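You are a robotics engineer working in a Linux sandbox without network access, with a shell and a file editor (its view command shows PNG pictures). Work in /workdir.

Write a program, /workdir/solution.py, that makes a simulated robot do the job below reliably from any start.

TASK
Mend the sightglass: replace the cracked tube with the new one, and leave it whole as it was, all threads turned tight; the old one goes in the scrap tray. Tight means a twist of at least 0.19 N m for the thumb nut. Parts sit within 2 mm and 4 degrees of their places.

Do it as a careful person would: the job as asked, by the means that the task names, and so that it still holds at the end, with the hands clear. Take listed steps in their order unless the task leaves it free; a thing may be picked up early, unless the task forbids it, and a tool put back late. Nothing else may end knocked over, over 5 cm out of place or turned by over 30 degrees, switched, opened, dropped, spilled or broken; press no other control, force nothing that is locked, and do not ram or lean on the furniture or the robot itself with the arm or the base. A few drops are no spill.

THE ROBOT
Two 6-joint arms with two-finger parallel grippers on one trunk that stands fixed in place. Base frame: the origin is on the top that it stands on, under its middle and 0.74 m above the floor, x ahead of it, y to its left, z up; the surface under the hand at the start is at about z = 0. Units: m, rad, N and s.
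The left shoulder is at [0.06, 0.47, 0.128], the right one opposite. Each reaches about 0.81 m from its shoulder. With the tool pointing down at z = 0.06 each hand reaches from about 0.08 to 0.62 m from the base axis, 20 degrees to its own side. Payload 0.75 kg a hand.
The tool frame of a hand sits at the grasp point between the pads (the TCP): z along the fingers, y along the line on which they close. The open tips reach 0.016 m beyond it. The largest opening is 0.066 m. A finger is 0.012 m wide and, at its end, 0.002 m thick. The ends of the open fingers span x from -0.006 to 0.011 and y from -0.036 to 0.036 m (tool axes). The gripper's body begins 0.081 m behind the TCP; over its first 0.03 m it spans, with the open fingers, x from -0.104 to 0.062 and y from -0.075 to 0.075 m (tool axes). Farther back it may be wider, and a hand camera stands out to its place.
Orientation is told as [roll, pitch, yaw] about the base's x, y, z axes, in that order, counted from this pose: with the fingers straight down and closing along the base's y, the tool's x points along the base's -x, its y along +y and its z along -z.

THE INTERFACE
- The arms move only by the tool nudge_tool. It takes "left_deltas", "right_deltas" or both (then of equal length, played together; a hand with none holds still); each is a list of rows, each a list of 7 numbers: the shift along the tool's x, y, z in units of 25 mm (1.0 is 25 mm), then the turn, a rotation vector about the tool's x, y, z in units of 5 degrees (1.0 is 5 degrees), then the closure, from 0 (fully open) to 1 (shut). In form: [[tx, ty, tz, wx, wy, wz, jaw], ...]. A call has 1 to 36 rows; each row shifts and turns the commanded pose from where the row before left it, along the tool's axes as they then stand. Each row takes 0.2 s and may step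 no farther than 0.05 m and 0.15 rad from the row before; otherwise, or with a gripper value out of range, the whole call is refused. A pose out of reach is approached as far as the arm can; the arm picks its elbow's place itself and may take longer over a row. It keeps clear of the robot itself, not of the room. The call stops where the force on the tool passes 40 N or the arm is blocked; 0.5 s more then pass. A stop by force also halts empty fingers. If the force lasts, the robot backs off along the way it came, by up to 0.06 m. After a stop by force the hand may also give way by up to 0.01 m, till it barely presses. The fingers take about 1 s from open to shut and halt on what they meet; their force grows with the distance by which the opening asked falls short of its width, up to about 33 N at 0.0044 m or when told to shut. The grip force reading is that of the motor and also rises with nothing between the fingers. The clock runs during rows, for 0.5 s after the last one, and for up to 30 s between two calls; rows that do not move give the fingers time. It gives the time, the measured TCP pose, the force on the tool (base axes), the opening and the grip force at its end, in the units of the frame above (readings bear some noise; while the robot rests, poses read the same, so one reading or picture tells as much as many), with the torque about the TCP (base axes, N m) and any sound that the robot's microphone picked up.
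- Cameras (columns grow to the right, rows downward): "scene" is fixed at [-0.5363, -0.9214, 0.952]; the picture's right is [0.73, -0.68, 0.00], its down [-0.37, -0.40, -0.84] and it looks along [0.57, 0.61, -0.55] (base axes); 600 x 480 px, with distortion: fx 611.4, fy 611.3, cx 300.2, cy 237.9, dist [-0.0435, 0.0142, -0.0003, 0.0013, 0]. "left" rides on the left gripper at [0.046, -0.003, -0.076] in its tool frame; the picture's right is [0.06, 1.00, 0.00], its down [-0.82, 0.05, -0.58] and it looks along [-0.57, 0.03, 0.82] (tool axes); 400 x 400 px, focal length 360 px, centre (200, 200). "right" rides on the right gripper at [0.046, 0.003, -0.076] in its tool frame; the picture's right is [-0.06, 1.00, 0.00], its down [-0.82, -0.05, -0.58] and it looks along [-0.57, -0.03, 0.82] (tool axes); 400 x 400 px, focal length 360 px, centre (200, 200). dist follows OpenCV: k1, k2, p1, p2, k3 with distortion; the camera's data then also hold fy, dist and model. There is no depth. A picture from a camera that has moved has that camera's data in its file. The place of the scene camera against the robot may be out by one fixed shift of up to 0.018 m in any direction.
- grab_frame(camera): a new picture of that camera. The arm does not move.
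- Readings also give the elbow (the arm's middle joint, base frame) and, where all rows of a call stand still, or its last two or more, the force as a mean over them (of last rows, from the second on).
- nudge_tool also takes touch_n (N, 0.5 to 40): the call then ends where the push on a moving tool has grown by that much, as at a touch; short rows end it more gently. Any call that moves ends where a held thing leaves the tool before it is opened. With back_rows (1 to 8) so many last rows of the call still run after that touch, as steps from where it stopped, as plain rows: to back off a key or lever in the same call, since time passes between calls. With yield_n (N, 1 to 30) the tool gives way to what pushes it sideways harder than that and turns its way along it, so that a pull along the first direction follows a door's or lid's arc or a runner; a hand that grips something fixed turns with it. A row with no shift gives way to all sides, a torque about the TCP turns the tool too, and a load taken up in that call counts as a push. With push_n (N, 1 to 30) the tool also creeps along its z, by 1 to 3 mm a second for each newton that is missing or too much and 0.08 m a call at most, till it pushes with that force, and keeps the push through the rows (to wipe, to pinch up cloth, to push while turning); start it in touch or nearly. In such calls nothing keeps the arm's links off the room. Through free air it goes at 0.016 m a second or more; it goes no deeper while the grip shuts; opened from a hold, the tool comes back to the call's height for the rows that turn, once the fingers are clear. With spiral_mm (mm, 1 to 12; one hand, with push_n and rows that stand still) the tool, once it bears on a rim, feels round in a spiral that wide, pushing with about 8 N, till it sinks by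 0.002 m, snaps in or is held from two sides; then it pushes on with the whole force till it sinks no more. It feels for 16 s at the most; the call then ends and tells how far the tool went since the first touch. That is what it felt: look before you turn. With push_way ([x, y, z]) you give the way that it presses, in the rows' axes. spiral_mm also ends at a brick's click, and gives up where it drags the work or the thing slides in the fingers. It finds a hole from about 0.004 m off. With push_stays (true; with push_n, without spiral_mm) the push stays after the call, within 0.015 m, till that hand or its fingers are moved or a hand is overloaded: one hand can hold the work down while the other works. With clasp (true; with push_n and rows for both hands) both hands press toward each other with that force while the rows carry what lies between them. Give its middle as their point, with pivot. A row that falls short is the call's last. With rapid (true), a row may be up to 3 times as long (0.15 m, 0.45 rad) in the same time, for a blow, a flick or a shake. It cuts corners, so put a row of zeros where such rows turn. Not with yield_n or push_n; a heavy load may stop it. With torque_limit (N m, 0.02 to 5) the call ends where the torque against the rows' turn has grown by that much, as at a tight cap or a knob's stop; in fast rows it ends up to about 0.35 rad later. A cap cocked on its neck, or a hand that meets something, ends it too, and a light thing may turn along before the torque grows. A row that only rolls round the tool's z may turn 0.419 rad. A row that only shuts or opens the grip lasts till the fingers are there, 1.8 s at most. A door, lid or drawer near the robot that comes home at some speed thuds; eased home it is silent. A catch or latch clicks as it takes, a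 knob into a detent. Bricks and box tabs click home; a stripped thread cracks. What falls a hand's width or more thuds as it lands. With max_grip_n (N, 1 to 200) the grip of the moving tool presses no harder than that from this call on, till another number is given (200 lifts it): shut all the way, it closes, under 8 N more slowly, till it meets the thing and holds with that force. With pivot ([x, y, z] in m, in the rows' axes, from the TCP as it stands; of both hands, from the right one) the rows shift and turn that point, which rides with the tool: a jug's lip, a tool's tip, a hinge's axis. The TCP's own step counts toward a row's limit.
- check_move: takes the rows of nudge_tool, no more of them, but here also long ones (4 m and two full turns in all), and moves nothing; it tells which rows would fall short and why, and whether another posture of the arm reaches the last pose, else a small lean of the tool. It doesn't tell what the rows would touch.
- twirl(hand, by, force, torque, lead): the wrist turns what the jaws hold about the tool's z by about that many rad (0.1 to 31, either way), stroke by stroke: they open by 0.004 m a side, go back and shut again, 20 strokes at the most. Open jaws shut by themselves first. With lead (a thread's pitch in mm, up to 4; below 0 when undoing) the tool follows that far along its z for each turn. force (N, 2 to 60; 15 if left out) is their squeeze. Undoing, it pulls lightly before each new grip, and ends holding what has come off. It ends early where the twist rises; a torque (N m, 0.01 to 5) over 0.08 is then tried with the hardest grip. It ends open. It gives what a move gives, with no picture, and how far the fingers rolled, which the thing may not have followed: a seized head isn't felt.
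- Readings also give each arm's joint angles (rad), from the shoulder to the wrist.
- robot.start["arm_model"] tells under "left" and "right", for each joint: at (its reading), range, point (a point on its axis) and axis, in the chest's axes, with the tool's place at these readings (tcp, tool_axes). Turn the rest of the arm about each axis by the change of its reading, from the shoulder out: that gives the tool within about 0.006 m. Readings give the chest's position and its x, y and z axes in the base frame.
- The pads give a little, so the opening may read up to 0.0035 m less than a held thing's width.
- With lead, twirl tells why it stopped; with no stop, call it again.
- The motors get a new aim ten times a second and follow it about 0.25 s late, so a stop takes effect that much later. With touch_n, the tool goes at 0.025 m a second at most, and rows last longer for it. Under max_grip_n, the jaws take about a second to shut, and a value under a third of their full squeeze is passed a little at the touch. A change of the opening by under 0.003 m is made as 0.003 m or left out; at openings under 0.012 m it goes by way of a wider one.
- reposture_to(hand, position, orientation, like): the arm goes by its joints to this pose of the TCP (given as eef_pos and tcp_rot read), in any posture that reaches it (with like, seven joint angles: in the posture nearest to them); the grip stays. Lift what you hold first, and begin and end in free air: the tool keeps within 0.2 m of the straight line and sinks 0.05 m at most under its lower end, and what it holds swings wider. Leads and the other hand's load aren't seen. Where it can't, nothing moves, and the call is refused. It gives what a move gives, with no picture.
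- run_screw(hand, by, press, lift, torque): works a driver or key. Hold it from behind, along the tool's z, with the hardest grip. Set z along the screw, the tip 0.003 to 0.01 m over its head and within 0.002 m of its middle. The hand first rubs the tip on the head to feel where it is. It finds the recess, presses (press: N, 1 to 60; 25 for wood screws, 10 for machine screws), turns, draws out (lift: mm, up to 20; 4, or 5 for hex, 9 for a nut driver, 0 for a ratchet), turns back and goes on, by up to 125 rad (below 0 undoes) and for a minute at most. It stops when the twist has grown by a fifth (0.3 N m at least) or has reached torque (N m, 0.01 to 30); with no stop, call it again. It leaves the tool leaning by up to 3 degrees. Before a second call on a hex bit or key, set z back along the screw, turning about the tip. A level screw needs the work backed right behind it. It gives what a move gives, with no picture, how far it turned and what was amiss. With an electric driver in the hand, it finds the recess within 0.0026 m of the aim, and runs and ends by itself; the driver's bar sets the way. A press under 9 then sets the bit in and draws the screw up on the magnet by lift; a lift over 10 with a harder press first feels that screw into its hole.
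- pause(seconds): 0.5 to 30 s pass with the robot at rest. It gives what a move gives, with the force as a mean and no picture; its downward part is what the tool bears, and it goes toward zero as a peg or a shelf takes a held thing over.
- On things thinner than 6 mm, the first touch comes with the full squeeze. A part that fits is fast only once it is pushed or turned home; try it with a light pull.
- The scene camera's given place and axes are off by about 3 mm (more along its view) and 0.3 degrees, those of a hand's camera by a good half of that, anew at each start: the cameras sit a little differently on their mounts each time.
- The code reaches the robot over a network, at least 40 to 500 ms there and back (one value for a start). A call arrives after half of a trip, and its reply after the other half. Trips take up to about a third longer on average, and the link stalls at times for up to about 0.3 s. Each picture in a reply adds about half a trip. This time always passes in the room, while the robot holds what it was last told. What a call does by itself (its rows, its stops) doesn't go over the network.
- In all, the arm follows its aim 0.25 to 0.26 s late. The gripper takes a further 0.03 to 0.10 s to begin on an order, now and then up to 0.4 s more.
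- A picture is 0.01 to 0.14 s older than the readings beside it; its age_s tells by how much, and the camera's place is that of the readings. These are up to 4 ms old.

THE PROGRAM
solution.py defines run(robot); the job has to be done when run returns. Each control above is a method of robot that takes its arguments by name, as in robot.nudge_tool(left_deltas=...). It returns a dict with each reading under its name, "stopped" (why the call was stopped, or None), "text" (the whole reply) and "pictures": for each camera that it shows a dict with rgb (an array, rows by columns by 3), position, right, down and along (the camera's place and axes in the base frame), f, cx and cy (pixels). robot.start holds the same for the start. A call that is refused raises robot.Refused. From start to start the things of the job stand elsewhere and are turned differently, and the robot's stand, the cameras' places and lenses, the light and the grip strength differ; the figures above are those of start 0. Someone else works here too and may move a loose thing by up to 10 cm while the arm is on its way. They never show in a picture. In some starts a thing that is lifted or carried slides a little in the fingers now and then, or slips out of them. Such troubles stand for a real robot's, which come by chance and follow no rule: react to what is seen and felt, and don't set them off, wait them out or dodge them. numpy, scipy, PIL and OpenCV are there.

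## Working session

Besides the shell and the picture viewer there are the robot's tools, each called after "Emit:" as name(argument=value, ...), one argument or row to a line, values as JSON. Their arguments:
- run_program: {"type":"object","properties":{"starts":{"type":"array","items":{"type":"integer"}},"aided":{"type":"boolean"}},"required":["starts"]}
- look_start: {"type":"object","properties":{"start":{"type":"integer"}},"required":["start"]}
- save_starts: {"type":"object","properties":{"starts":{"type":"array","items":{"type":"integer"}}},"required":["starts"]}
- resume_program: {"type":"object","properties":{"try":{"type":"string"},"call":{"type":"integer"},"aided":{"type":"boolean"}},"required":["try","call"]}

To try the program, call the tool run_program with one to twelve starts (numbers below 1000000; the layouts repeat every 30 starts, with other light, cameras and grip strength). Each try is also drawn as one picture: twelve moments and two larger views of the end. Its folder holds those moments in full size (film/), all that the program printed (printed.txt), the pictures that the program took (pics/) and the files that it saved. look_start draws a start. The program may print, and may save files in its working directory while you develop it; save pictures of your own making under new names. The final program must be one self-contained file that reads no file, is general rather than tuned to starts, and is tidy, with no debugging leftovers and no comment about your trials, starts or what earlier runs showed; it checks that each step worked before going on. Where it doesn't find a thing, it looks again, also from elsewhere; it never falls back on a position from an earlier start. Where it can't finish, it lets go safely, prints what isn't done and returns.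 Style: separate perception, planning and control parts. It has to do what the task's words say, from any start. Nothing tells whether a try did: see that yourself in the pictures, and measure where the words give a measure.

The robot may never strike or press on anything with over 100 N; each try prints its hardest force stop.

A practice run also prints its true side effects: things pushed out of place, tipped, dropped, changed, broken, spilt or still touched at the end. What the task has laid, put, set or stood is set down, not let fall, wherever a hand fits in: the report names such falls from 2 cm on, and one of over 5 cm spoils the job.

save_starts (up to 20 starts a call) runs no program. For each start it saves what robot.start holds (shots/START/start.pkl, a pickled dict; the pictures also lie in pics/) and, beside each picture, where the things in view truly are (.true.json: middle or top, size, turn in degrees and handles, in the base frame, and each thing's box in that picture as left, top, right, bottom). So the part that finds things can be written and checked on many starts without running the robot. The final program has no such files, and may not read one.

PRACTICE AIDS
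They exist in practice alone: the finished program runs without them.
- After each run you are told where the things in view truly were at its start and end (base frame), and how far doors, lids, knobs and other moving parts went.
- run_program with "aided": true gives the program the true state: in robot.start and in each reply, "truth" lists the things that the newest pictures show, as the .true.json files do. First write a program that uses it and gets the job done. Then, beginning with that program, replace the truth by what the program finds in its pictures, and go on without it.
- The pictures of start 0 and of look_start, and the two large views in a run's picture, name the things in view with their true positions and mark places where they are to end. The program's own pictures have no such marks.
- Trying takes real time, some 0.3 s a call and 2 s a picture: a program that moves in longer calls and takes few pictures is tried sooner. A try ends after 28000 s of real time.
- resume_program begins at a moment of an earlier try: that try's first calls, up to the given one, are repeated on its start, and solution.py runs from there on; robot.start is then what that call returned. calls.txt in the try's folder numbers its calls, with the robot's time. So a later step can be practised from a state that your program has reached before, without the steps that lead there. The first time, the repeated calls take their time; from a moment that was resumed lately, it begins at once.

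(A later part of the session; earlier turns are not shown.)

```bash
cd /workdir; cat src/40_planning.py src/50_arm.py
```

```text
# --------------------------------------------------------------------------------------
# Planning: room for the hands, routes, grips and places to put things
# --------------------------------------------------------------------------------------

ANY_YAW = np.arange(0, 360, 15) * DEG
CARRYING_HEIGHT = 0.095


class Unfinished(Exception):
    """A step that could not be done."""


class Unreachable(Unfinished):
    """A pose that the hand cannot get to."""


class Bench:
    """What stands where."""

    def __init__(self, hands):
        self.things = [Body(MAST, np.eye(4))]
        self.things += [Body(ARM_BASE, upright(*hand.chain.points[0, :2])) for hand in hands]
        self.bare_within = None

    def without(self, *things):
        return [thing for thing in self.things if thing not in things]

    def distances(self, points, *ignored):
        return np.min([thing.shape.distance(apply(inverse(thing.T), points))
                       for thing in self.without(*ignored)], axis=0)

    def clearance(self, points, *ignored):
        return self.distances(points, *ignored).min()

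    def rule_out(self, spot):
        """Put nothing at this spot any more."""
        self.bare_within[np.linalg.norm(TABLE[:, :2] - spot[:2, 3], axis=1) < 0.07] = 0

    def free_places(self, part, centre, reach, step):
        """Places round centre where a part could stand without being in another thing."""
        places = grid(centre * (1, 1, 0), reach, step)
        return places[self.distances(places + (0, 0, 2 * MM), part) > 0.008]


def routes(bench, hand, goal):
    """Ways to goal that lead over all that is in the way: the direct one, then detours."""
    hull = hand.hull()

    def room(T):
        return bench.clearance(apply(T, hull), hand.load)

    def lowest(T):
        z = CARRYING_HEIGHT + T[2, 3] - apply(T, hull)[:, 2].min()
        while z < 0.33 and room(at_height(T, z)) < 0.014:
            z += 0.006
        return z

    for radius in (np.inf, 0.3, 0.24, 0.18):
        stations = [hand.T]
        for corner in (hand.drawn_in(hand.T, radius), hand.drawn_in(goal, radius), goal):
            corner = at_height(corner, hand.T[2, 3])
            if np.abs(gap(stations[-1], corner)).max() > 1e-4:
                stations += hand.stations(stations[-1], corner, 0.022, 0.13)
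        needs = ndimage.maximum_filter1d([lowest(T) for T in stations], 3)
        needs[0], needs[-1] = max(needs[0], hand.T[2, 3]), max(needs[-1], goal[2, 3])
        rising, falling = np.maximum.accumulate(needs), np.maximum.accumulate(needs[::-1])[::-1]
        apart = np.abs(np.subtract.outer(*[np.arange(len(needs))] * 2))
        heights = (np.minimum(rising, falling) - 0.015 * apart).max(1)
        way = [at_height(T, z) for T, z in zip(stations, heights)]
        if min(map(room, way)) > min(0.01, room(way[0]), room(way[-1])) - 2 * MM:
            yield way + [goal]


def best_pose(bench, hand, poses, hull, *ignored, rise=0.07, room=0.025):
    """Of these poses the one that leaves the hand enough room and needs the least roll."""
    def merit(T):
        clearance = min(bench.clearance(apply(T, hull), *ignored), room)
        return clearance - 0.002 * abs(hand.roll_at(T) - hand.q[5])

    poses = [T for T in sorted(poses, key=merit, reverse=True)
             if abs(hand.roll_at(T)) < 2.7 and hand.reaches(raised(T, rise))
             and bench.clearance(apply(T, hull), *ignored) > 0]
    for margin in (0.02, 0.005):
        for T in poses:
            if hand.keeps_clear(T, margin):
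                return T
    raise Unreachable(f"the {hand.side} hand has no room to get there")


def vantage(bench, hand, place, height):
    """A pose from which the hand's camera has a free view of a place on the table."""
    place = place * (1, 1, 0)
    poses = [pointing_down(place + (0, 0, height) - 0.35 * height * direction(yaw), yaw)
             for yaw in ANY_YAW[::2]]
    screens = [(thing.shape, inverse(thing.T)) for thing in bench.things
               if thing.shape.distance(apply(inverse(thing.T), [place])) > 0.01]
    poses = [T for T in poses if not any(
        shape.hides(apply(back, [place]), (back @ T @ hand.calibration.mount)[:3, 3])
        for shape, back in screens)]
    return best_pose(bench, hand, poses, hand.hull(), rise=0)


def parking_spot(bench, hands, part, near):
    """A bare place close to near, where each of the hands can put the part down and take it."""
    hull = part.shape.hull()
    places = TABLE[bench.bare_within > np.hypot(*hull[:, :2].T).max() + 0.012]
    for room, nearest, farthest in ((0.05, 0.23, 0.53), (0.03, 0.22, 0.55), (0.015, 0.2, 0.56)):
        for place in sorted(places, key=lambda place: np.linalg.norm(place[:2] - near[:2])):
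            spot = pose(place)
            if not all(nearest < hand.radius(spot) < farthest for hand in hands):
                continue
            if bench.clearance(hull + place, part) < room:
                continue
            free = [bench.clearance(apply(part.grip_pose(yaw, spot), hand_hull(JAW_TRAVEL)), part)
                    > 0.015 for yaw in ANY_YAW[::2]]
            if np.mean(free) > 10 * room:
                return spot
    raise Unfinished(f"there is no free place for the {part.name}")


# --------------------------------------------------------------------------------------
# Control: the arm's kinematics, its calibration and friction-aware motion
# --------------------------------------------------------------------------------------

class Dropped(Exception):
    """The hand has lost what it held."""


class Chain:
    """Nominal kinematics of one arm, from the robot's own description."""

    def __init__(self, model, chest):
        self.used = [k for k, axis in enumerate(model["axis"]) if np.linalg.norm(axis) > 0.5]
        axes = np.array(model["axis"])[self.used]
        self.axes = axes / np.linalg.norm(axes, axis=1)[:, None]
        self.points = np.array(model["point"])[self.used] + chest
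        self.home = np.array(model["at"])[self.used]
        self.low, self.high = np.array(model["range"])[self.used].T
        self.tool = pose(np.add(model["tcp"], chest), orthonormal(model["tool_axes"]).T)
        self.shoulder = self.points[1]

    def frames(self, q):
        T, axes, points = np.eye(4), [], []
        for axis, point, angle in zip(self.axes, self.points, q - self.home):
            axes.append(T[:3, :3] @ axis)
            points.append(apply(T, point))
            R = rot(axis * angle)
            T = T @ pose(point - R @ point, R)
        return T @ self.tool, np.array(axes), np.array(points)

    def forward(self, q):
        return self.frames(q)[0]

    def solve(self, goal, q, forward=None):
        """Joint angles near q that put the tool at goal, or None."""
        for _ in range(40):
            T, axes, points = self.frames(q)
            miss = gap(forward(q) if forward else T, goal)
            if np.abs(miss).max() < 1e-5:
                return q if np.all((q > self.low) & (q < self.high)) else None
            J = np.c_[np.cross(axes, T[:3, 3] - points), axes].T
            step = J.T @ np.linalg.solve(J @ J.T + 1e-6 * np.eye(6), miss)
            q = q + step * min(1.0, 0.4 / np.abs(step).max())
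        return None


class Calibration:
    """Where the camera truly is at given joint readings, learnt from views of the stand.

    The unknowns are an offset for each joint, the sag of shoulder and elbow under their
    load, the camera's seat on the hand, and the place of the stand.
    """

    PRIOR = np.r_[np.array([1.2, 0.8, 0.8, 2.5, 2.5, 3.5]) * DEG, 0.02, 0.02,
                  [1.0 * MM] * 3, [0.2 * DEG] * 3, 0.012, 0.012, 1.5 * DEG]
    SCATTER = spread(0.35 * MM, 0.1 * DEG)

    def __init__(self, chain, mount):
        self.chain, self.mount = chain, mount
        self.restart(np.eye(4))

    def restart(self, stand):
        self.stand_guess = np.r_[stand[:2, 3], heading(stand)]
        self.anchor = None
        self.x = np.zeros(len(self.PRIOR))
        self.sightings = []

    def own_camera(self, q, x):
        v = x * self.PRIOR
        points = self.chain.frames(q)[2]
        levers = np.linalg.norm(points[4, :2] - points[1:3, :2], axis=1) - (0.37, 0.3)
        offsets = v[:6] + np.r_[0, v[6:8] * levers, 0, 0, 0]
        return self.chain.forward(q + offsets) @ displaced(self.mount, v[8:14])

    def camera(self, q):
        """The camera's pose; with an anchor, in the frame in which the stand is there."""
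        T = self.own_camera(q, self.x)
        return T if self.anchor is None else self.anchor @ inverse(self.own_stand(self.x)) @ T

    def roll_offset(self):
        return self.x[5] * self.PRIOR[5]

    def tool(self, q):
        return self.camera(q) @ inverse(self.mount)

    def own_stand(self, x):
        place = self.stand_guess + (x * self.PRIOR)[14:]
        return upright(place[0], place[1], 0, place[2])

    def stand(self):
        return self.own_stand(self.x) if self.anchor is None else self.anchor

    def add(self, q, view):
        """Take in a view whose pose was fitted to the stand."""
        stand = self.stand()
        turn = np.kron(np.eye(2), stand[:3, :3])
        covariance = np.linalg.inv(turn.T @ view.information @ turn + np.eye(6))
        weight = np.linalg.inv(np.linalg.cholesky(covariance + np.diag(self.SCATTER ** 2)))
        self.sightings.append((q, inverse(stand) @ view.T, weight))
        trust = np.ones(len(self.sightings))
        for _ in range(3):
            self.x = least_squares(lambda x: np.r_[x, (self.misses(x) * trust[:, None]).ravel()],
                                   self.x, rounds=1)[0]
            trust = (1 + (self.misses(self.x) ** 2).sum(1) / 20) ** -0.5

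    def misses(self, x):
        back = inverse(self.own_stand(x))
        return np.array([weight @ gap(seen, back @ self.own_camera(q, x))
                         for q, seen, weight in self.sightings])


class Hand:
    """One arm with its gripper and camera, commanded in true poses.

    A joint stands still until its aim leads it by the width of its friction band, so the
    aims that are sent lead each joint by that much in the way that it has to go.
    """

    BAND = np.array([2.5, 17.0, 6.5, 2.5, 4.5, 4.0]) * MM
    SLACK = np.array([0.6, 1.5, 1.0, 2.0, 2.0, 3.0]) * MM
    SAG = np.array([0.0, 8.0, 0.0, 0.0, 0.0, 0.0]) * MM
    STIFFNESS = np.array([80.0, 85.0, 130.0, 15.0, 35.0, 10.0])
    DRAG = 4.0
    TORQUE_BIAS = np.array([0.0, 0.4, 0.15, 0.0, 0.0, 0.0])

    def __init__(self, robot, side):
        self.robot, self.side = robot, side
        start = robot.start
        self.chain = Chain(start["arm_model"][side], np.array(start["chest position"]))
        self.jaw = 0.0
        self.note(start)
        self.lead = np.zeros(6)
        self.pressing = False
        self.load = None
        picture = start["pictures"][side]
        self.given_mount = inverse(self.read_pose()) @ camera_pose(picture)
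        self.calibration = Calibration(self.chain, self.given_mount)

    # ---- readings

    def note(self, reply):
        self.reply = reply
        q = np.array(self.reading("joint angles"))[self.chain.used]
        finer = self.chain.solve(self.read_pose(), q)
        self.q = finer if finer is not None and np.abs(finer - q).max() < 0.02 else q
        return reply

    def reading(self, name):
        return self.reply[f"{self.side}_{name}"]

    def read_pose(self):
        R = Rotation.from_euler("xyz", self.reading("tcp_rot")).as_matrix()
        return pose(self.reading("eef_pos"), R @ FINGERS_DOWN)

    @property
    def T(self):
        return self.calibration.tool(self.q)

    @property
    def opening(self):
        return self.reading("width")

    def hull(self):
        """Points on the hand and on what it holds, in tool axes."""
        points = hand_hull(self.opening)
        return np.r_[points, apply(self.load.hold, self.load.shape.hull())] if self.load else points

    def felt_lead(self):
        """How far each joint's aim leads it, judged by the motors' torque."""
        _, axes, points = self.chain.frames(self.q)
        force = self.reply.get(f"{self.side}_mean force", self.reading("contact_force"))
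        torque = np.r_[np.cross(axes[:3], points[4] - points[:3]) @ force,
                       axes[3:] @ self.reading("ft_torque")]
        return (self.TORQUE_BIAS - torque) / self.STIFFNESS

    # ---- pictures

    def picture(self):
        return self.robot.grab_frame(camera=self.side)["pictures"][self.side]

    def view(self, picture=None, spread=None):
        view = View(picture or self.picture(), self.calibration.camera(self.q), spread)
        view.mask_fingers(self.T, self.opening)
        if self.load:
            self.load.T = self.T @ self.load.hold
        return view

    def find_mount(self, picture):
        """Learn the camera's seat on the hand from the fingers in a picture."""
        view = View(picture, self.given_mount, spread(1.6 * MM, 0.17 * DEG))
        fingers = [Body(fingers_shape(self.opening), np.eye(4))]
        align_roughly(view, fingers, view, 30, scales=(0.94, 0.97, 1.0, 1.03, 1.06))
        fit([view], fingers, anchors={view: self.given_mount})
        self.calibration.mount = view.T
        return fingers[0].support

    # ---- motion

    def joints_for(self, goal, q=None):
        return self.chain.solve(goal, self.q if q is None else q, self.calibration.tool)

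    def aim(self, q, lead):
        return self.chain.forward(q + lead - self.SAG)

    def rows(self, aims):
        rows = []
        for a, b in zip(aims, aims[1:]):
            step = inverse(a) @ b
            rows.append([*(step[:3, 3] / 0.025).tolist(),
                         *(rotvec(step[:3, :3]) / (5 * DEG)).tolist(), float(self.jaw)])
        return rows

    def send(self, rows, **options):
        """Play rows; False if they were stopped or fell short."""
        reply = self.note(self.robot.nudge_tool(**{f"{self.side}_deltas": rows}, **options))
        done = not reply["stopped"] and "out of reach" not in reply["text"]
        if not done:
            self.lead, self.pressing = self.felt_lead(), False
        if self.load and (self.opening < self.load.width / 3 or "left the tool" in reply["text"]):
            self.load = None
            raise Dropped
        return done

    def still(self, count):
        return [[0, 0, 0, 0, 0, 0, self.jaw]] * count

    def follow(self, path, rest=0, **options):
        """Go through joint positions, one for each row; False if the move was stopped."""
        q, lead = self.q, self.lead if self.pressing else np.clip(self.lead, -self.BAND, self.BAND)
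        self.pressing = False
        needed = np.abs(np.array(path) - q).max(0) > self.SLACK
        aims = [self.aim(q, lead)]
        for target in path:
            lead = np.where(needed, np.sign(target - q) * self.BAND, lead - (target - q))
            q = target
            aims.append(self.aim(q, lead))
        rows = self.rows(aims) + self.still(rest)
        for k in range(0, len(rows), 36):
            if not self.send(rows[k:k + 36], **options):
                return False
        self.lead = lead + q - self.q
        return True

    def bearing(self, T):
        return np.arctan2(*(T[:2, 3] - self.chain.points[0, :2])[::-1])

    def radius(self, T):
        return np.linalg.norm(T[:2, 3] - self.chain.points[0, :2])

    def roll_at(self, T):
        """About where the last joint stands with the hand at T."""
        return wrapped(heading(T) - self.bearing(T) - self.calibration.roll_offset())

    def stations(self, start, goal, step, turn):
        """Poses from start to goal, round the arm's base and the way that the wrist can turn."""
        base = self.chain.points[0] * (1, 1, 0)
        swing = wrapped(self.bearing(goal) - self.bearing(start))
        spin = self.roll_at(goal) - self.roll_at(start)
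        swung = pose(base, rot((0, 0, -swing))) @ pose(-base) @ goal
        way = gap(start, displaced(swung, np.r_[0, 0, 0, 0, 0, -spin]))
        length = np.hypot(np.linalg.norm(way[:3]), swing * self.radius(start))
        n = int(np.ceil(max(length / step, np.hypot(spin + swing, np.linalg.norm(way[3:])) / turn, 1)))
        return [pose(base, rot((0, 0, swing * f))) @ pose(-base)
                @ displaced(displaced(start, way * f), np.r_[0, 0, 0, 0, 0, spin * f])
                for f in np.arange(1, n + 1) / n]

    def drawn_in(self, T, radius):
        """T, brought toward the arm's base till it is no farther out than radius."""
        return pose(min(0, radius - self.radius(T)) * direction(self.bearing(T))) @ T

    def path(self, goals, step=0.025):
        """Joint positions, one for each row, that lead through the goals; None if out of reach."""
        start, q, path = self.T, self.q, []
        for goal in goals:
            for T in self.stations(start, goal, step, 0.131):
                q = self.joints_for(T, q)
                if q is None:
                    return None
                path.append(q)
            start = goal
        return path

    def through(self, goals, step=0.025, **options):
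        path = self.path(goals, step)
        if path is None:
            raise Unreachable(f"the {self.side} hand cannot reach that far")
        return self.follow(path, **options)

    def move(self, goal, step=0.025, **options):
        return self.through([goal], step, **options)

    def reaches(self, T):
        """Whether the tool can stand at T with some room to spare in every joint."""
        seed = np.r_[-self.bearing(T), 0.0, 1.5, 0.0, 1.64, self.roll_at(T)]
        q = self.joints_for(T, seed)
        return q is not None and np.all(np.minimum(q - self.chain.low, self.chain.high - q) > 0.1)

    def objections(self, path):
        """What the robot has against a path: it will not let the arm meet the robot itself."""
        path = path[::-len(path) // 35][::-1]
        aims = [self.aim(self.q, self.lead)] + [self.aim(q, 0) for q in path]
        try:
            text = self.robot.check_move(**{f"{self.side}_deltas": self.rows(aims)})["text"]
        except self.robot.Refused:
            return True
        return "short" in text

    def keeps_clear(self, T, margin):
        """Whether the tool can go down to T, and by margin beyond, without meeting the robot."""
        above = [self.drawn_in(at_height(end, max(0.2, T[2, 3])), 0.28) for end in (self.T, T)]
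        beyond = raised(self.drawn_in(T, self.radius(T) - margin / 2), -margin)
        path = self.path([*above, at_height(T, above[1][2, 3]), T, beyond], 0.05)
        return path is not None and not self.objections(path)

    def relax(self):
        """Take the aim back to where the arm is, so that it presses on nothing."""
        lead = self.lead if self.pressing else np.clip(self.lead, -self.BAND, self.BAND)
        self.lead, self.pressing = np.zeros(6), False
        self.send(self.rows([self.aim(self.q, lead), self.aim(self.q, self.lead)]))

    def roll(self, angle, step=0.415, rest=0, **options):
        """Turn the last joint to angle; False if the turn was stopped."""
        by = angle - self.q[5]
        n = int(np.ceil(abs(by) / step))
        rows = [[0, 0, 0, 0, 0, float(-by / n / (5 * DEG)), self.jaw]] * n
        return self.send(self.still(1) + rows + self.still(rest), **options)

    def descend(self, goal, within=0.6 * MM):
        """Come down on goal in stages, so that the joints keep their way while they correct.

        False if something is in the way.
        """
        stages = [raised(goal, height * MM) for height in (14, 7, 3)]
        for stage in [T for T in stages if T[2, 3] < self.T[2, 3] - MM] + [goal]:
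            if not self.move(stage, step=0.008, rest=3) or self.push() > 12:
                return False
        for _ in range(5):
            miss = gap(self.T, goal)
            level = abs(miss[2]) < 1.2 * MM
            if level and np.linalg.norm(miss[:2]) < within:
                break
            if not self.move(at_height(goal, self.T[2, 3]) if level else goal, rest=3) or self.push() > 12:
                return False
        return True

    def push(self):
        """The force with which the hand bears down, once it has been moving down."""
        return self.reply.get(f"{self.side}_mean force", self.reading("contact_force"))[2] - self.DRAG

    def press(self, goal, force, step=1.5 * MM):
        """Go down in short steps till the hand bears force (True) or is at goal (False)."""
        z = self.T[2, 3]
        while self.T[2, 3] > goal[2, 3] and z > goal[2, 3] - 8 * MM:
            z -= step
            self.move(at_height(goal, z), rest=2)
            self.pressing = True
            if self.push() > force:
                return True
        return False

    def grip(self, opening, **options):
        self.jaw = float(np.clip(1 - opening / JAW_TRAVEL, 0, 1))
        self.send([[0, 0, 0, 0, 0, 0, self.jaw]] * 2, **options)
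        return self.opening
```

```bash
cd /workdir; cat src/60_skills.py
```

```text
# --------------------------------------------------------------------------------------
# Control: what a hand can do with the parts
# --------------------------------------------------------------------------------------

class Worker:
    """A hand at the bench."""

    STROKE = 2.85
    NUT_GRIP = 0.1885
    TIGHT = 0.36
    NUDGES = np.array([(0, 0), (0, 0), (1, 0), (-1, 0), (0, 1), (0, -1), (1, 1), (-1, -1), (1, -1), (-1, 1)])

    def __init__(self, hand, bench):
        self.hand, self.bench = hand, bench

    # ---- getting about

    def travel(self, goal):
        hand = self.hand
        for _ in range(3):
            paths = (hand.path(way) for way in routes(self.bench, hand, goal))
            path = next((path for path in paths if path and not hand.objections(path)), None)
            if path is None:
                break
            if hand.follow(path, rest=2):
                return
        raise Unreachable(f"the {hand.side} hand finds no way")

    def withdraw(self):
        self.travel(pointing_down(self.hand.chain.points[0] * (1, 1, 0) + (0.17, 0, 0.33), 0))

    def best_grip(self, part, yaws, T=None, ignored=()):
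        poses = [part.grip_pose(yaw, T) for yaw in yaws]
        return best_pose(self.bench, self.hand, poses, hand_hull(part.opening), part, *ignored)

    # ---- looking

    def calibrate(self, stand, tube, looks, enough):
        """Look at the glass from several sides, to learn where the hand truly is."""
        hand = self.hand
        calibration = hand.calibration
        calibration.restart(stand)
        for turn, z, back in looks:
            stand, first = calibration.stand(), not calibration.sightings
            yaw = hand.bearing(stand) + turn
            try:
                self.travel(pointing_down(stand[:3, 3] + (0, 0, z) - back * direction(yaw), yaw))
            except Unreachable:
                continue
            view = hand.view(spread=spread(0.015, 4 * DEG) if first else spread(0.004, 1.5 * DEG))
            bodies, expected = Glass(stand, tube).bodies(), view.T
            if first:
                scales, rolls = np.linspace(0.88, 1.12, 7), np.linspace(-0.12, 0.12, 7)
                align_roughly(view, bodies, view, 90, scales, rolls)
            else:
                align_roughly(view, bodies, view, 20)
            fit([view], bodies, 5.0, {view: expected})
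            if support(bodies) > SURE:
                calibration.add(hand.q, view)
            if len(calibration.sightings) == enough:
                break
        return len(calibration.sightings) > enough / 2

    def sight(self, glass, loose=(), picture=None):
        """Fit the glass to a picture; gives the shift from the bench's frame to the hand's.

        The parts named as loose may sit a little off their seats, and are moved to fit.
        """
        view = self.hand.view(picture, spread(0.7 * MM, 0.15 * DEG))
        expected, bodies = view.T, glass.bodies()
        for part in loose:
            part.spread = spread((1.5 * MM, 1.5 * MM, 1.0 * MM), (0.5 * DEG, 0.5 * DEG, 0))
        fit([view], bodies, 5.0, screens=[self.hand.load] if self.hand.load else [])
        for part in loose:
            part.spread = None
        return expected @ inverse(view.T)

    def see_hold(self):
        """Find how the load sits in the fingers; gives the picture."""
        hand, part = self.hand, self.hand.load
        picture = hand.picture()
        view = View(picture, hand.calibration.mount)
        view.mask_fingers(np.eye(4), hand.opening)
        part.hold = find_hold(view, part)
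        return picture

    def locate(self, part, view, centre, reach):
        """Look in a view for a part that stands on the table within reach of centre."""
        places = self.bench.free_places(part, centre, reach, 2 * MM)
        found = find_standing([view], part.shape, places, self.bench.without(part))
        if not found or found[0].support < SURE:
            return False
        part.T = found[0].T
        return True

    def look_at(self, place, height):
        """A view of a place on the table, or None if the hand cannot get one."""
        self.hand.jaw = 0.0
        try:
            self.travel(vantage(self.bench, self.hand, place, height))
        except Unreachable:
            return None
        return self.hand.view()

    def roam(self, centre, height=0.22, step=0.12):
        """Views of the table with the places that they show, ever farther from centre."""
        places = grid(centre * (1, 1, 0), 4 * step, step)
        for place in sorted(places, key=lambda place: np.linalg.norm(place - centre)):
            if 0.1 < self.hand.radius(pose(place)) < 0.6 and abs(place[0] - 0.12) < 0.32:
                view = self.look_at(place, height)
                if view:
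                    yield view, place

    def seek(self, part):
        for view, place in self.roam(part.T[:3, 3]):
            if self.locate(part, view, place, 0.14):
                return
        raise Unfinished(f"the {part.name} is not to be found")

    def trace(self, glass, part):
        """Note where a part that slipped from the fingers has gone: to a seat or the table."""
        hand = self.hand
        lost = hand.T @ part.hold
        say('NOTE dropped', part.name, lost[:3, 3], [(t['centre'], t['tilt']) for t in self.hand.robot.truth or [] if t['name'][-4:] == part.name[-4:]])
        hand.grip(part.opening)
        hand.move(raised(hand.T, 0.02), step=0.007)
        part.T = upright(*lost[:2, 3], 0, heading(lost))
        seat = glass.seat(part)
        if np.linalg.norm(gap(lost, seat)[:2]) > 0.06 or self.hand.side == "right":
            return
        hand.jaw = 0.0
        self.travel(raised(self.best_grip(part, glass.rod_yaws, seat, glass.seated), 0.06))
        view = hand.view()
        body = Body(part.shape, seat, spread(3 * MM, (4 * DEG, 4 * DEG, 0)))
        fit([view], [body], 8.0, screens=glass.bodies())
        if body.support > SURE:
            part.T = body.T
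            glass.add(part)

    # ---- taking and putting

    def grasp(self, part, grip):
        """Come down on a part and shut the jaws; False if they do not hold it."""
        hand = self.hand
        hand.grip(part.opening)
        if not hand.descend(grip) or abs(hand.grip(0) - part.width) > 3 * MM:
            hand.grip(part.opening)
            hand.move(raised(hand.T, 0.05), step=0.01)
            return False
        part.hold = inverse(hand.T) @ part.T
        part.hold[1, 3] -= apply(part.hold, (0, 0, part.height - FINGER_TIP))[1] + part.offset[1]
        hand.load = part
        return True

    def take_from_table(self, part):
        hand = self.hand
        for _ in range(8):
            yaws = heading(part.T) + np.arange(3) * 120 * DEG if part.shape is FLANGE else ANY_YAW
            grip = self.best_grip(part, yaws)
            hand.jaw = 0.0
            self.travel(at_height(grip, max(grip[2, 3] + 0.07, CARRYING_HEIGHT + FINGER_TIP)))
            before = part.T[:3, 3]
            if not self.locate(part, hand.view(), before, 0.11):
                self.seek(part)
            elif np.linalg.norm(part.T[:2, 3] - before[:2]) < 0.01:
                yaw = heading(grip)
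                if part.shape is FLANGE:
                    yaw += wrapped(heading(part.T) - yaw, 120 * DEG)
                if self.grasp(part, part.grip_pose(yaw)):
                    hand.move(raised(hand.T, 0.015), step=0.005)
                    return
        raise Unfinished(f"the {part.name} could not be taken")

    def draw_out(self, height):
        """Lift the load straight up, as long as it comes easily."""
        hand, start = self.hand, self.hand.T
        for z in np.arange(3, height / MM + 3, 3.5) * MM:
            hand.move(raised(start, z), rest=2)
            if hand.push() < -20:
                hand.pressing = True
                hand.relax()
                return False
        return True

    def grip_in_glass(self, glass, part, yaws):
        hand = self.hand
        for _ in range(3):
            grip = self.best_grip(part, yaws, ignored=[glass.tube, glass.upper_seal])
            hand.jaw = 0.0
            self.travel(raised(grip, 0.06))
            shift = self.sight(glass, [part])
            part.T = shift @ part.T
            if self.grasp(part, part.grip_pose(heading(grip))):
                glass.remove(part)
                return
        raise Unfinished(f"the {part.name} could not be gripped")

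    def take_from_glass(self, glass, part, yaws, depth):
        """Lift a part off the glass, where it is held by depth of overlap."""
        for _ in range(3):
            self.grip_in_glass(glass, part, yaws)
            if self.draw_out(depth):
                return
            self.hand.press(raised(self.hand.T, -depth), 5)
            self.release()
            glass.add(part)
        raise Unfinished(f"the {part.name} does not come off")

    def rock_out(self):
        """Tip the held tube over the edge of its foot, so that its seal lets go, and lift it."""
        hand = self.hand
        hand.press(raised(hand.T, -6 * MM), 7)
        start, edge = hand.T, pose((-0.022, 0, hand.load.height))
        for angle in (3, 6, 9):
            tipped = start @ edge @ pose(axes=rot((0, angle * DEG, 0))) @ inverse(edge)
            hand.move(raised(tipped, -2 * MM), rest=2)
            hand.pressing = True
            hand.press(raised(tipped, -6 * MM), 10)
        hand.relax()
        self.draw_out(0.014)
        hand.through([raised(start, 0.026), raised(start, 0.045)], step=0.005, rest=2)

    def take_tube_out(self, glass, tube):
        """Lift a tube out of the glass and leave the lower seal behind."""
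        yaws = glass.rod_yaws[:1]
        for _ in range(8):
            self.grip_in_glass(glass, tube, yaws)
            self.rock_out()
            if not seal_clings(self.hand.view(self.see_hold()), tube):
                return
            say('NOTE cling')
            self.insert(glass, lambda: glass.seat(tube), yaws, 0.012, 10, above=0.03)
            self.release()
            tube.T = glass.seat(tube)
            glass.add(tube)
        raise Unfinished(f"the lower seal clings to the {tube.name}")

    def release(self):
        hand, part = self.hand, self.hand.load
        hand.relax()
        part.T, hand.load = hand.T @ part.hold, None
        hand.grip(part.opening)
        hand.move(raised(hand.T, 0.035), step=0.007)

    def holding_at(self, seat, yaw=None):
        """The tool's pose that has the load upright at seat, turned to yaw if it is round."""
        tool = inverse(self.hand.load.hold)
        turn = heading(seat) if yaw is None else yaw - heading(tool)
        return upright(*seat[:3, 3], turn) @ tool

    def hover(self, spot, ignored=()):
        """Bring the load over a spot; gives the tool's pose for standing it there, and a view."""
        grip = self.best_grip(self.hand.load, ANY_YAW, spot, ignored)
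        self.travel(raised(grip, 0.055))
        view = self.hand.view(self.see_hold())
        return self.holding_at(spot, heading(grip)), view

    def set_down(self, goal):
        """Lower the load till it stands, and let go; False if it does not come to stand at goal."""
        hand, part = self.hand, self.hand.load
        for height in (0.032, 0.005):
            rests = not hand.descend(raised(goal, height), 2 * MM)
            if rests:
                break
        if not (rests or hand.press(raised(goal, -0.012), 4)) or hand.T[2, 3] > goal[2, 3] + 0.016:
            hand.move(raised(goal, 0.055), step=0.007)
            return False
        self.release()
        part.T = upright(*part.T[:2, 3], (goal @ part.hold)[2, 3], heading(part.T))
        return True

    def insert(self, glass, seat_of, yaws, depth, force, loose=(), above=0.012, within=2.5 * MM):
        """Put the load into the seat that seat_of gives; it first meets it depth higher up."""
        hand, part = self.hand, self.hand.load
        grip = self.best_grip(part, yaws, seat_of(), [glass.tube, glass.upper_seal, glass.flange])
        self.travel(raised(grip, depth + above))
        for nudge in self.NUDGES:
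            seat = self.sight(glass, loose, self.see_hold()) @ seat_of()
            seat[:2, 3] += nudge * 1.3 * MM
            yaw = heading(grip)
            if part.shape is FLANGE:
                turn = heading(self.holding_at(seat)) - yaw
                yaw += wrapped(turn, 120 * DEG)
            goal = self.holding_at(seat, yaw)
            if hand.descend(raised(goal, depth + 3 * MM)):
                hand.press(raised(goal, -3 * MM), force)
            if hand.T[2, 3] < goal[2, 3] + within:
                return goal
            hand.move(raised(goal, depth + 0.012), step=0.004, rest=2)
        raise Unfinished(f"the {part.name} does not go into its seat")

    # ---- threads

    def centre_on(self, place):
        hand = self.hand
        goal = pointing_down(place, heading(hand.T))
        if np.linalg.norm(gap(hand.T, goal)[:3] * (1, 1, 0.8)) > 1.3 * MM or tilt(hand.T) > DEG:
            hand.move(goal, rest=2)
            hand.relax()

    def swing_back(self, nut, place, angle):
        """Let go of a nut and roll the hand back to angle."""
        self.hand.jaw = 1 - nut.opening / JAW_TRAVEL
        self.hand.roll(angle)
        self.centre_on(place)

    def reach_nut(self, glass, nut, roll):
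        """Bring the open fingers round a nut on its rod; gives the place of the TCP."""
        hand = self.hand
        grip = at_height(nut.grip_pose(hand.bearing(nut.T) + roll), self.NUT_GRIP)
        hand.jaw = 1 - nut.opening / JAW_TRAVEL
        self.travel(raised(grip, 0.03))
        place = apply(self.sight(glass), grip[:3, 3])
        hand.descend(pointing_down(place, heading(grip)), within=MM)
        hand.relax()
        return place

    def unscrew(self, glass, nut):
        hand = self.hand
        place, turned = self.reach_nut(glass, nut, 0.0), 0.0
        for _ in range(12):
            self.swing_back(nut, place, -self.STROKE)
            hand.jaw, before = 1.0, hand.q[5]
            hand.roll(self.STROKE)
            if abs(hand.opening - nut.width) > 3 * MM:
                break
            turned += hand.q[5] - before
            if turned > 6.2 * 2 * np.pi:
                nut.hold = inverse(hand.T) @ pose(place + (0, 0, THREAD_START - self.NUT_GRIP))
                if self.draw_out(ROD_TOP - THREAD_START + 3 * MM):
                    hand.load = nut
                    glass.remove(nut)
                    return
        raise Unfinished("a thumb nut does not come off")

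    def run_down(self, nut, place, turns):
        """Spin a nut down its rod by so many turns, or till it meets resistance."""
        hand, left = self.hand, turns * 2 * np.pi
        while left > 0.2:
            self.swing_back(nut, place, self.STROKE)
            hand.jaw, before = 1.0, hand.q[5]
            free = hand.roll(max(before - left, -self.STROKE), torque_limit=0.25)
            left -= before - hand.q[5]
            if not free:
                break
        return turns - left / (2 * np.pi)

    def feels_tight(self):
        """Turn a gripped nut on in small steps, as long as it resists; True once it is tight."""
        hand, felt = self.hand, []
        for _ in range(14):
            hand.send([[0, 0, 0, 0, 0, 0.025 / (5 * DEG), 1.0]] + hand.still(1))
            felt.append(hand.reading("ft_torque")[2])
            if len(felt) > 2 and not 0.13 < np.mean(felt[-2:]) < self.TIGHT:
                break
        say('   felt', np.array(felt))
        return np.mean(felt[-2:]) >= self.TIGHT

    def tighten(self, glass, nut, angle):
        """Give a nut at most this much more of a turn; True if it was tight already."""
        hand = self.hand
        self.reach_nut(glass, nut, angle / 2)
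        hand.grip(0)
        start = hand.q[5]
        tight = self.feels_tight()
        if not tight and not hand.roll(start - angle, 0.1, torque_limit=0.2):
            tight = self.feels_tight()
        turned = start - hand.q[5]
        say('   turned %.0f' % (turned / DEG))
        self.leave_nut(nut)
        return tight and turned < 15 * DEG

    def leave_nut(self, nut):
        hand = self.hand
        hand.send([[0, 0, 0, 0, 0, -0.03 / (5 * DEG), 1.0]])
        hand.grip(nut.opening)
        hand.move(raised(hand.T, 0.03), step=0.007)
```

```bash
cd /workdir; cat src/70_job.py; cat dev/trace.py dev/devtools.py dev/cases.py dev/ed.py; cat dev/brief.sh
```

```text
# --------------------------------------------------------------------------------------
# The job
# --------------------------------------------------------------------------------------

class Job:
    """The left hand takes the glass apart and rebuilds it; the right one scraps the old tube."""

    # Looks at the glass: turn of the hand, its height, and how far back it stands.
    NEAR_LOOKS = [(0.6, 0.29, 0.05), (1.4, 0.25, 0.035), (0.6, 0.22, 0.02), (-0.3, 0.27, 0.045),
                  (-1.2, 0.24, 0.03), (0.0, 0.215, 0.015), (1.0, 0.27, 0.06), (-0.7, 0.25, 0.05)]
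    FAR_LOOKS = [(0.0, 0.28, 0.14), (0.5, 0.24, 0.12), (-0.5, 0.24, 0.12), (0.0, 0.2, 0.11),
                 (0.9, 0.24, 0.11), (0.25, 0.26, 0.19), (-0.25, 0.22, 0.18), (-0.9, 0.24, 0.11)]

    def __init__(self, robot):
        self.robot = robot
        hands = Hand(robot, "left"), Hand(robot, "right")
        self.bench = Bench(hands)
        self.left, self.right = (Worker(hand, self.bench) for hand in hands)
        self.glass = self.old_tube = self.new_tube = self.tray = self.relay = None

    def steps(self):
        return [self.find_glass, self.survey_bench, self.take_nuts_off, self.take_flange_off,
                self.take_seal_off, self.take_tube_out, self.put_tube_in, self.put_seal_on,
                self.put_flange_on, self.put_nuts_on, self.tighten_nuts, self.scrap_tube]

    # ---- finding things

    def scene(self):
        """A view from the fixed camera, brought into line with the glass once that is known."""
        view = View(self.robot.grab_frame(camera="scene")["pictures"]["scene"],
                    spread=spread(0.012, 0.3 * DEG))
        if self.glass:
            expected, bodies = view.T, self.glass.bodies()
            align_roughly(view, bodies, view, 25)
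            fit([view], bodies, 2.0, {view: expected})
        view.spread = None
        return view

    def overviews(self, bearings=(-125, -70, -15), radius=0.13):
        """Views of the table from high above the left arm's base."""
        hand = self.left.hand
        for bearing in np.array(bearings) * DEG:
            place = hand.chain.points[0] * (1, 1, 0) + radius * direction(bearing) + (0, 0, 0.31)
            self.left.travel(pointing_down(place, bearing))
            yield hand.view()

    def first_views(self):
        yield self.scene()
        self.left.withdraw()
        yield self.scene()
        yield from self.overviews((-70, -100, -45), 0.22)

    def find_glass(self):
        for worker in (self.left, self.right):
            worker.hand.find_mount(self.robot.start["pictures"][worker.hand.side])
        if self.right.hand.T[1, 3] > -0.35:
            self.right.withdraw()
        calibration = self.left.hand.calibration
        for view in self.first_views():
            for guess in glass_guesses(view):
                if self.left.calibrate(guess, OLD_TUBE, self.NEAR_LOOKS, 6):
                    calibration.anchor = calibration.stand()
                    self.glass = Glass(calibration.anchor)
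                    self.old_tube = self.glass.tube
                    self.bench.things += self.glass.bodies()
                    return
                calibration.restart(guess)
        raise Unfinished("the sight glass is not to be found")

    def survey_bench(self):
        bench, left = self.bench, self.left
        scenes, views = [self.scene()], list(self.overviews())
        scenes.append(self.scene())
        for find in (find_leaflet, find_tray):
            found = find([scenes[-1], *views], bench.things)
            found = found or find([self.scene(), *self.overviews((-40, -90), 0.2)], bench.things)
            bench.things += [found] if found else []
        self.tray = next((thing for thing in bench.things if thing.shape is TRAY), None)
        say('NOTE things', [(t.T[:2, 3] - self.glass.stand.T[:2, 3], round(heading(t.T) / DEG)) for t in bench.things[-2:]], [(np.subtract(t.get('centre') or t['top'], [u for u in self.robot.start['truth'] if u['name'] == 'top flange'][0]['centre'])[:2], t['yaw']) for t in self.robot.start.get('truth', []) if t['name'] in ('leaflet', 'scrap tray')])
        middle = np.array([0.15, 0.25, 0])
        self.new_tube = tube = Part("new tube", NEW_TUBE, pose(middle))
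        places = bench.free_places(tube, middle, (0.3, 0.35), 0.003)
        for guess in find_standing(views, NEW_TUBE, places, bench.things)[:1]:
            tube.T = guess.T if guess.support > 0.4 else tube.T
        left.seek(tube)
        bench.things.append(tube)
        bench.bare_within = bare_table(scenes + views, bench.things, self.glass.stand.T[:3, 3])
        self.relay = Body(OLD_TUBE, self.relay_spot())
        bench.things.append(self.relay)

    # ---- moving parts

    def relay_spot(self):
        """A place for the old tube that both hands reach."""
        near = (self.tray or self.glass.stand).T[:3, 3]
        return parking_spot(self.bench, [self.left.hand, self.right.hand], self.old_tube, near)

    def fetch(self, worker, part):
        glass = self.glass
        if part not in glass.seated:
            worker.take_from_table(part)
        elif part.shape is NUT:
            worker.unscrew(glass, part)
        elif part.shape is FLANGE:
            worker.take_from_glass(glass, part, glass.rod_yaws, 0.021)
        elif part.shape is UPPER_SEAL:
            worker.take_from_glass(glass, part, ANY_YAW, 0.01)
        else:
            worker.take_tube_out(glass, part)

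    def transfer(self, worker, part, put):
        """Fetch a part and put it somewhere; if it slips away, find it and begin again."""
        for _ in range(5):
            try:
                self.fetch(worker, part)
                return put()
            except Dropped:
                worker.trace(self.glass, part)
        raise Unfinished(f"the {part.name} keeps slipping from the fingers")

    def park(self, part, spot=None):
        """Take a part out of the glass and stand it on the table."""
        bench, left = self.bench, self.left
        near = left.hand.chain.points[0] + 0.25 * direction(left.hand.bearing(self.glass.stand.T))

        def put():
            for _ in range(5):
                place = spot() if spot else parking_spot(bench, [left.hand], part, near)
                try:
                    if left.set_down(left.hover(place)[0]):
                        return
                except Unreachable:
                    pass
                say('NOTE ruled out', place[:2, 3])
                bench.rule_out(place)
            raise Unfinished(f"the {part.name} cannot be put down")

        self.transfer(left, part, put)

    def fit_in(self, part, yaws, depth, force, **options):
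        """Put a part into its seat in the glass and let go of it."""
        glass, left = self.glass, self.left
        self.transfer(left, part, lambda: left.insert(glass, options.get("seat", lambda: glass.seat(part)), yaws, depth, force,
                                                      **{k: v for k, v in options.items() if k != "seat"}))
        left.release()
        glass.add(part)

    # ---- the steps

    def take_nuts_off(self):
        for nut in self.glass.nuts:
            self.park(nut)

    def take_flange_off(self):
        self.park(self.glass.flange)

    def take_seal_off(self):
        self.park(self.glass.upper_seal)

    def take_tube_out(self):
        self.bench.things.remove(self.relay)
        self.park(self.old_tube, self.relay_spot)

    def put_tube_in(self):
        self.glass.tube = self.new_tube
        self.fit_in(self.new_tube, self.glass.rod_yaws, 0.008, 10, above=0.04)

    def put_seal_on(self):
        glass = self.glass
        self.fit_in(glass.upper_seal, ANY_YAW, 0.008, 5, loose=[glass.tube], above=0.025, within=3.5 * MM,
                    seat=lambda: pose(apply(glass.tube.T, (0, 0, 0.068))))

    def put_flange_on(self):
        glass = self.glass
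        self.fit_in(glass.flange, glass.rod_yaws, 0.019, 5)
        glass.flange.T = glass.seat(glass.flange)

    def put_nuts_on(self):
        glass, left = self.glass, self.left
        for nut in glass.nuts:
            goal = self.transfer(left, nut, lambda: left.insert(glass, lambda: glass.seat(nut), ANY_YAW, 0.008, 9, within=4 * MM))
            place = at_height(goal @ nut.hold, left.NUT_GRIP)[:3, 3]
            left.hand.load = None
            left.hand.relax()
            left.run_down(nut, place, 5.6)
            left.leave_nut(nut)
            nut.T = at_height(glass.seat(nut), NUT_SEAT)
            glass.add(nut)

    def tighten_nuts(self):
        glass, left = self.glass, self.left
        for _ in range(10):
            if all([left.tighten(glass, nut, 120 * DEG) for nut in glass.nuts]):
                left.withdraw()
                return
        raise Unfinished("the thumb nuts do not come tight")

    def find_tray_again(self):
        """Look for the tray with the right hand's camera."""
        bench = self.bench
        centre = self.tray.T[:3, 3] if self.tray else self.old_tube.T[:3, 3] - (0, 0.15, 0)
        bench.things = bench.without(self.tray)
        for view, _ in self.right.roam(centre, 0.26, 0.15):
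            self.tray = find_tray([view], bench.things)
            if self.tray:
                bench.things.append(self.tray)
                return
        raise Unfinished("the scrap tray is not to be found")

    def put_in_tray(self):
        """Stand the held tube in the tray, or beside it if the tray is no longer where it was."""
        right, tube = self.right, self.old_tube
        goal, view = right.hover(raised(self.tray.T, TRAY_FLOOR), [self.tray])
        tray = Body(TRAY, self.tray.T, spread((4 * MM, 4 * MM, MM), (0, 0, 2 * DEG)))
        view.mask(tube)
        fit([view], [tray], 8.0)
        if tray.support > 0.4 and right.set_down(goal):
            return
        say('NOTE tray gone')
        right.set_down(right.hover(self.relay.T)[0])

    def scrap_tube(self):
        glass, right, tube = self.glass, self.right, self.old_tube
        if not right.calibrate(glass.stand.T, NEW_TUBE, self.FAR_LOOKS, 4):
            raise Unfinished("the right hand does not find the sight glass")
        right.hand.calibration.anchor = glass.stand.T
        self.relay.T = tube.T
        for _ in range(4):
            self.find_tray_again()
            if np.all(np.abs((inverse(self.tray.T) @ tube.T)[:2, 3]) < 0.04):
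                right.withdraw()
                return
            self.transfer(right, tube, self.put_in_tray)
        raise Unfinished("the cracked tube is not in the scrap tray")

# ---- tracing wrappers (dev only)
_fit=fit; _nfit=[0]; SAVE=True
def fit(views,bodies,blur=4.0,anchors=None,screens=()):
    before={i:(anchors or {}).get(i,i.T) for i in [*views,*bodies] if i.spread is not None}
    _fit(views,bodies,blur,anchors,screens)
    if _log is None: return
    import inspect
    say('  fit',inspect.stack()[1].function,' '.join('%s:%.2f/%d'%(getattr(b,'name','b')[:7].replace(' ','_'),b.support,b.points) for b in bodies if b.points),*[('view' if isinstance(i,View) else 'body')+str(gap(T,i.T)*np.r_[[1e3]*3,[1/DEG]*3]) for i,T in before.items()])
    if SAVE:
        _nfit[0]+=1; os.makedirs('fits',exist_ok=True)
        im=cv2.resize(views[0].rgb,None,fx=1.25,fy=1.25,interpolation=cv2.INTER_CUBIC); im=(255*(im/255.)**0.7).astype(np.uint8)
        for b in bodies:
            o=Outline(views[0],b,[*bodies,*screens])
            if not len(o.own): continue
            o.search(5)
            for u,k in zip(o.pixels,o.match(1.0)[1]): cv2.circle(im,tuple(np.round((u+.5)*1.25-.5).astype(int).tolist()),1,(0,255,0) if k>.5 else (255,0,0),-1)
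        cv2.putText(im,'%d %s'%(_log.n,inspect.stack()[1].function),(5,15),0,0.5,(255,255,0))
        cv2.imwrite('fits/%04d_%03d.jpg'%(_log.n,_nfit[0]),im[...,::-1])
_send=Hand.send
def _traced_send(self,rows,**o):
    ok=_send(self,rows,**o); r=self.reply
    e=[x for x in extra(r) if x.strip() and not x.startswith('stopped in row')]
    if e or (r['stopped'] and 'torque grew' not in r['stopped']): say('  !!',r['stopped'] or '',e)
    return ok
Hand.send=_traced_send
def _wrap(cls,name,fmt=None):
    f=getattr(cls,name)
    def g(self,*a,**k):
        r=f(self,*a,**k)
        if _log is not None:
            h=self if isinstance(self,Hand) else self.hand
            part=[x.name for x in a if isinstance(x,Part)]
            goal=[x for x in a if isinstance(x,np.ndarray) and x.shape==(4,4)]
            say(name,part or '', r if isinstance(r,(bool,float,np.bool_)) else '','t%.0f'%h.reply['t'],'p',h.T[:3,3]*1e3,'yaw%.0f'%(heading(h.T)/DEG),('miss %s'%(gap(goal[0],h.T)*np.r_[[1e3]*3,[1/DEG]*3])) if goal and cls is Hand else '','w%.1f'%(h.opening*1e3),'Fz%.0f'%h.reading('contact_force')[2],'Tz%.2f'%h.reading('ft_torque')[2],tr(h.load or (a[0] if a and isinstance(a[0],Part) else None),h))
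        return r
    setattr(cls,name,g)
def tr(part,h):
    if part is None or not _log.truth: return ''
    c=(h.T@part.hold if h.load is part else part.T)[:3,3]; nm=part.name.replace('upper ','rubber ').replace('lower ','rubber ')
    L=[t for t in _log.truth if t['name']==nm and 'centre' in t]
    if not L: return ''
    t=min(L,key=lambda t:np.linalg.norm(t['centre']-c)); return 'TRUE %s foot %s tilt %s'%(t['centre'][:2],t['foot_top_z'][0],t['tilt'])
for n in ('descend','press'): _wrap(Hand,n)
for n in ('grasp','draw_out','release','run_down','tighten','unscrew','locate','insert','set_down'): _wrap(Worker,n)
def drive(robot,resume=None,until=99):
    global _log
    robot=_log=Log(robot)
    if resume: job,k0=restore(robot,*resume)
    else: job,k0=Job(robot),0
    for k,step in enumerate(job.steps()):
        if k0<=k<=until:
            say('=====',step.__name__)
            try: step()
            except Exception as e:
                import traceback; say('FAILED',repr(e),' < '.join('%s:%d'%(f.name,f.lineno) for f in traceback.extract_tb(e.__traceback__)[::-1] if f.name not in('g','_traced_send'))); return job
            checkpoint(robot,(job,k+1),step.__name__)
    return job


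# ---------------- dev tools ----------------
import pickle, json, sys, os, time
np.set_printoptions(precision=2, suppress=True, linewidth=220)
class Log:
    def __init__(s,robot,replay=None):
        s._r=robot; s.start=robot.start; s.Refused=robot.Refused; s.n=0; s.t=0; s.old=[]
        if replay:
            L=readlog('/workdir/runs/'+replay[0]); s.start=L[0][2]; s.old=L[1:replay[1]+1]
        s.truth=s.start.get('truth')
        s._f=open('log.pkl','wb'); s.note('start',{},s.start)
    def note(s,name,k,r):
        pickle.dump((name,k,r),s._f); s._f.flush()
    def __getattr__(s,name):
        def f(**k):
            if s.n<len(s.old):
                n0,k0,r=s.old[s.n]
                if n0!=name: raise RuntimeError('replay differs at %d: %s %s'%(s.n+1,n0,name))
            else:
                try: r=getattr(s._r,name)(**k)
                except s.Refused as e: r=dict(refused=str(e))
            s.n+=1; s.note(name,k,r)
            if 'refused' in r: raise s.Refused(r['refused'])
            s.truth=r.get('truth',s.truth); s.t=r.get('t',s.t); return r
        return f
def readlog(d):
    f=open(d+'/log.pkl','rb'); o=[]
    while True:
        try: o.append(pickle.load(f))
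        except EOFError: return o
_out=None; _log=None
def say(*a):
    global _out
    if _out is None: _out=open('say.txt','w')
    print('[%s]'%(_log.n if _log else ''),*a,file=_out,flush=True)
def extra(r): return [l for l in r['text'].split('\n') if not l.startswith(('left_','right_','t:','chest','left joints','right joints'))]
def show(h,tag='',goal=None):
    r=h.reply; T=h.T
    say(tag,'t',r['t'],'p',T[:3,3]*1e3,'yaw %.1f tilt %.1f'%(heading(T)/DEG,tilt(T)/DEG),'' if goal is None else 'miss %s'%(gap(goal,T)*np.r_[[1e3]*3,[1/DEG]*3]),'w',h.opening,'g',h.reading('grasp_force'),'F',h.reading('contact_force'),'T',h.reading('ft_torque'),r['stopped'] or '',extra(r) or '')
def truths(log,names=('nut','flange','seal','tube')):
    return '; '.join('%s %s y%s t%s'%(t['name'],t['centre'],t['yaw'],t['tilt']) for t in log.truth if any(n in t['name'] for n in names) and 'centre' in t)
def overlay(view,bodies,sc=1.5):
    im=cv2.resize(view.rgb,None,fx=sc,fy=sc,interpolation=cv2.INTER_CUBIC); im=(255*(im/255.)**0.7).astype(np.uint8)
    for b in bodies:
        o=Outline(view,b,bodies)
        if not len(o.own): continue
        o.search(5); w=o.match(1.0)[1]
        for u,k in zip(o.pixels,w): cv2.circle(im,tuple(np.round((u+.5)*sc-.5).astype(int).tolist()),1,(0,255,0) if k>.5 else (255,0,0),-1)
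    return im
def save(ims,path,cols=3):
    h=max(i.shape[0] for i in ims);w=max(i.shape[1] for i in ims); W=np.zeros((h*((len(ims)+cols-1)//cols),w*min(cols,len(ims)),3),np.uint8)
    for k,i in enumerate(ims): W[k//cols*h:k//cols*h+i.shape[0],k%cols*w:k%cols*w+i.shape[1]]=i
    cv2.imwrite(path,W[...,::-1])
class _P(pickle.Pickler):
    def persistent_id(s,o):
        if isinstance(o,Log): return ('robot',)
        if isinstance(o,type) and globals().get(o.__name__) is o and o.__module__==Log.__module__: return ('g',o.__name__)
        if isinstance(o,(Shape,)) or type(o).__name__=='Kind':
            for n,v in list(globals().items()):
                if v is o: return ('g',n)
class _U(pickle.Unpickler):
    def persistent_load(s,p): return s.robot if p[0]=='robot' else globals()[p[1]]
def checkpoint(robot,state,tag=''):
    _P(open('ck_%d.pkl'%robot.n,'wb')).dump((robot.start,state)); say('CHECKPOINT',robot.n,tag)
def restore(robot,run,n):
    u=_U(open('/workdir/runs/%s/ck_%d.pkl'%(run,n),'rb')); u.robot=robot; start,state=u.load()
    if robot is not None: robot.start=start; robot.n=n
    return state
import sys,glob,re; sys.path.insert(0,'/workdir/dev')
from lib import *
import lib
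class _U2(pickle.Unpickler):
    def persistent_load(s,p): return None if p[0]=='robot' else getattr(lib,p[1])
def load_ck(run,n): return _U2(open('/workdir/runs/%s/ck_%d.pkl'%(run,n),'rb')).load()[1][0]
def cks(run): return sorted(int(re.findall(r'ck_(\d+)',f)[0]) for f in glob.glob('/workdir/runs/%s/ck_*.pkl'%run))
def view_at(h,L,k):
    j=k
    while f'{h.side}_eef_pos' not in L[j][2]: j-=1
    h.note(L[j][2]); h.load=None
    return h.view(L[k][2]['pictures'][h.side])
def locates(run,name):
    return [int(m) for m in re.findall(r"\[(\d+)\] locate \['%s'\]"%name,open('/workdir/runs/%s/say.txt'%run).read())]
def rep(f,a,b):
    s=open(f).read(); assert s.count(a)==1,(f,a,s.count(a)); open(f,'w').write(s.replace(a,b))
def between(f,a,b,new):
    s=open(f).read(); i=s.index(a); j=s.index(b,i) if b else len(s); open(f,'w').write(s[:i]+new+s[j:])
#!/bin/bash
# brief.sh N : unusual lines of the newest N runs
for d in $(ls -d /workdir/runs/*/ | tail -$1); do echo "## $d $(grep -c CHECKPOINT $d/say.txt) $(grep CHECKPOINT $d/say.txt | awk '{printf "%s ",$3}')"; grep -av "NOTE find_large\|NOTE things" $d/say.txt | grep -a "FAILED\|!!\|NOTE\|grasp.*False\|locate.*False\|draw_out.*False" | cut -c1-${2:-220} | head -${3:-8}; done
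```

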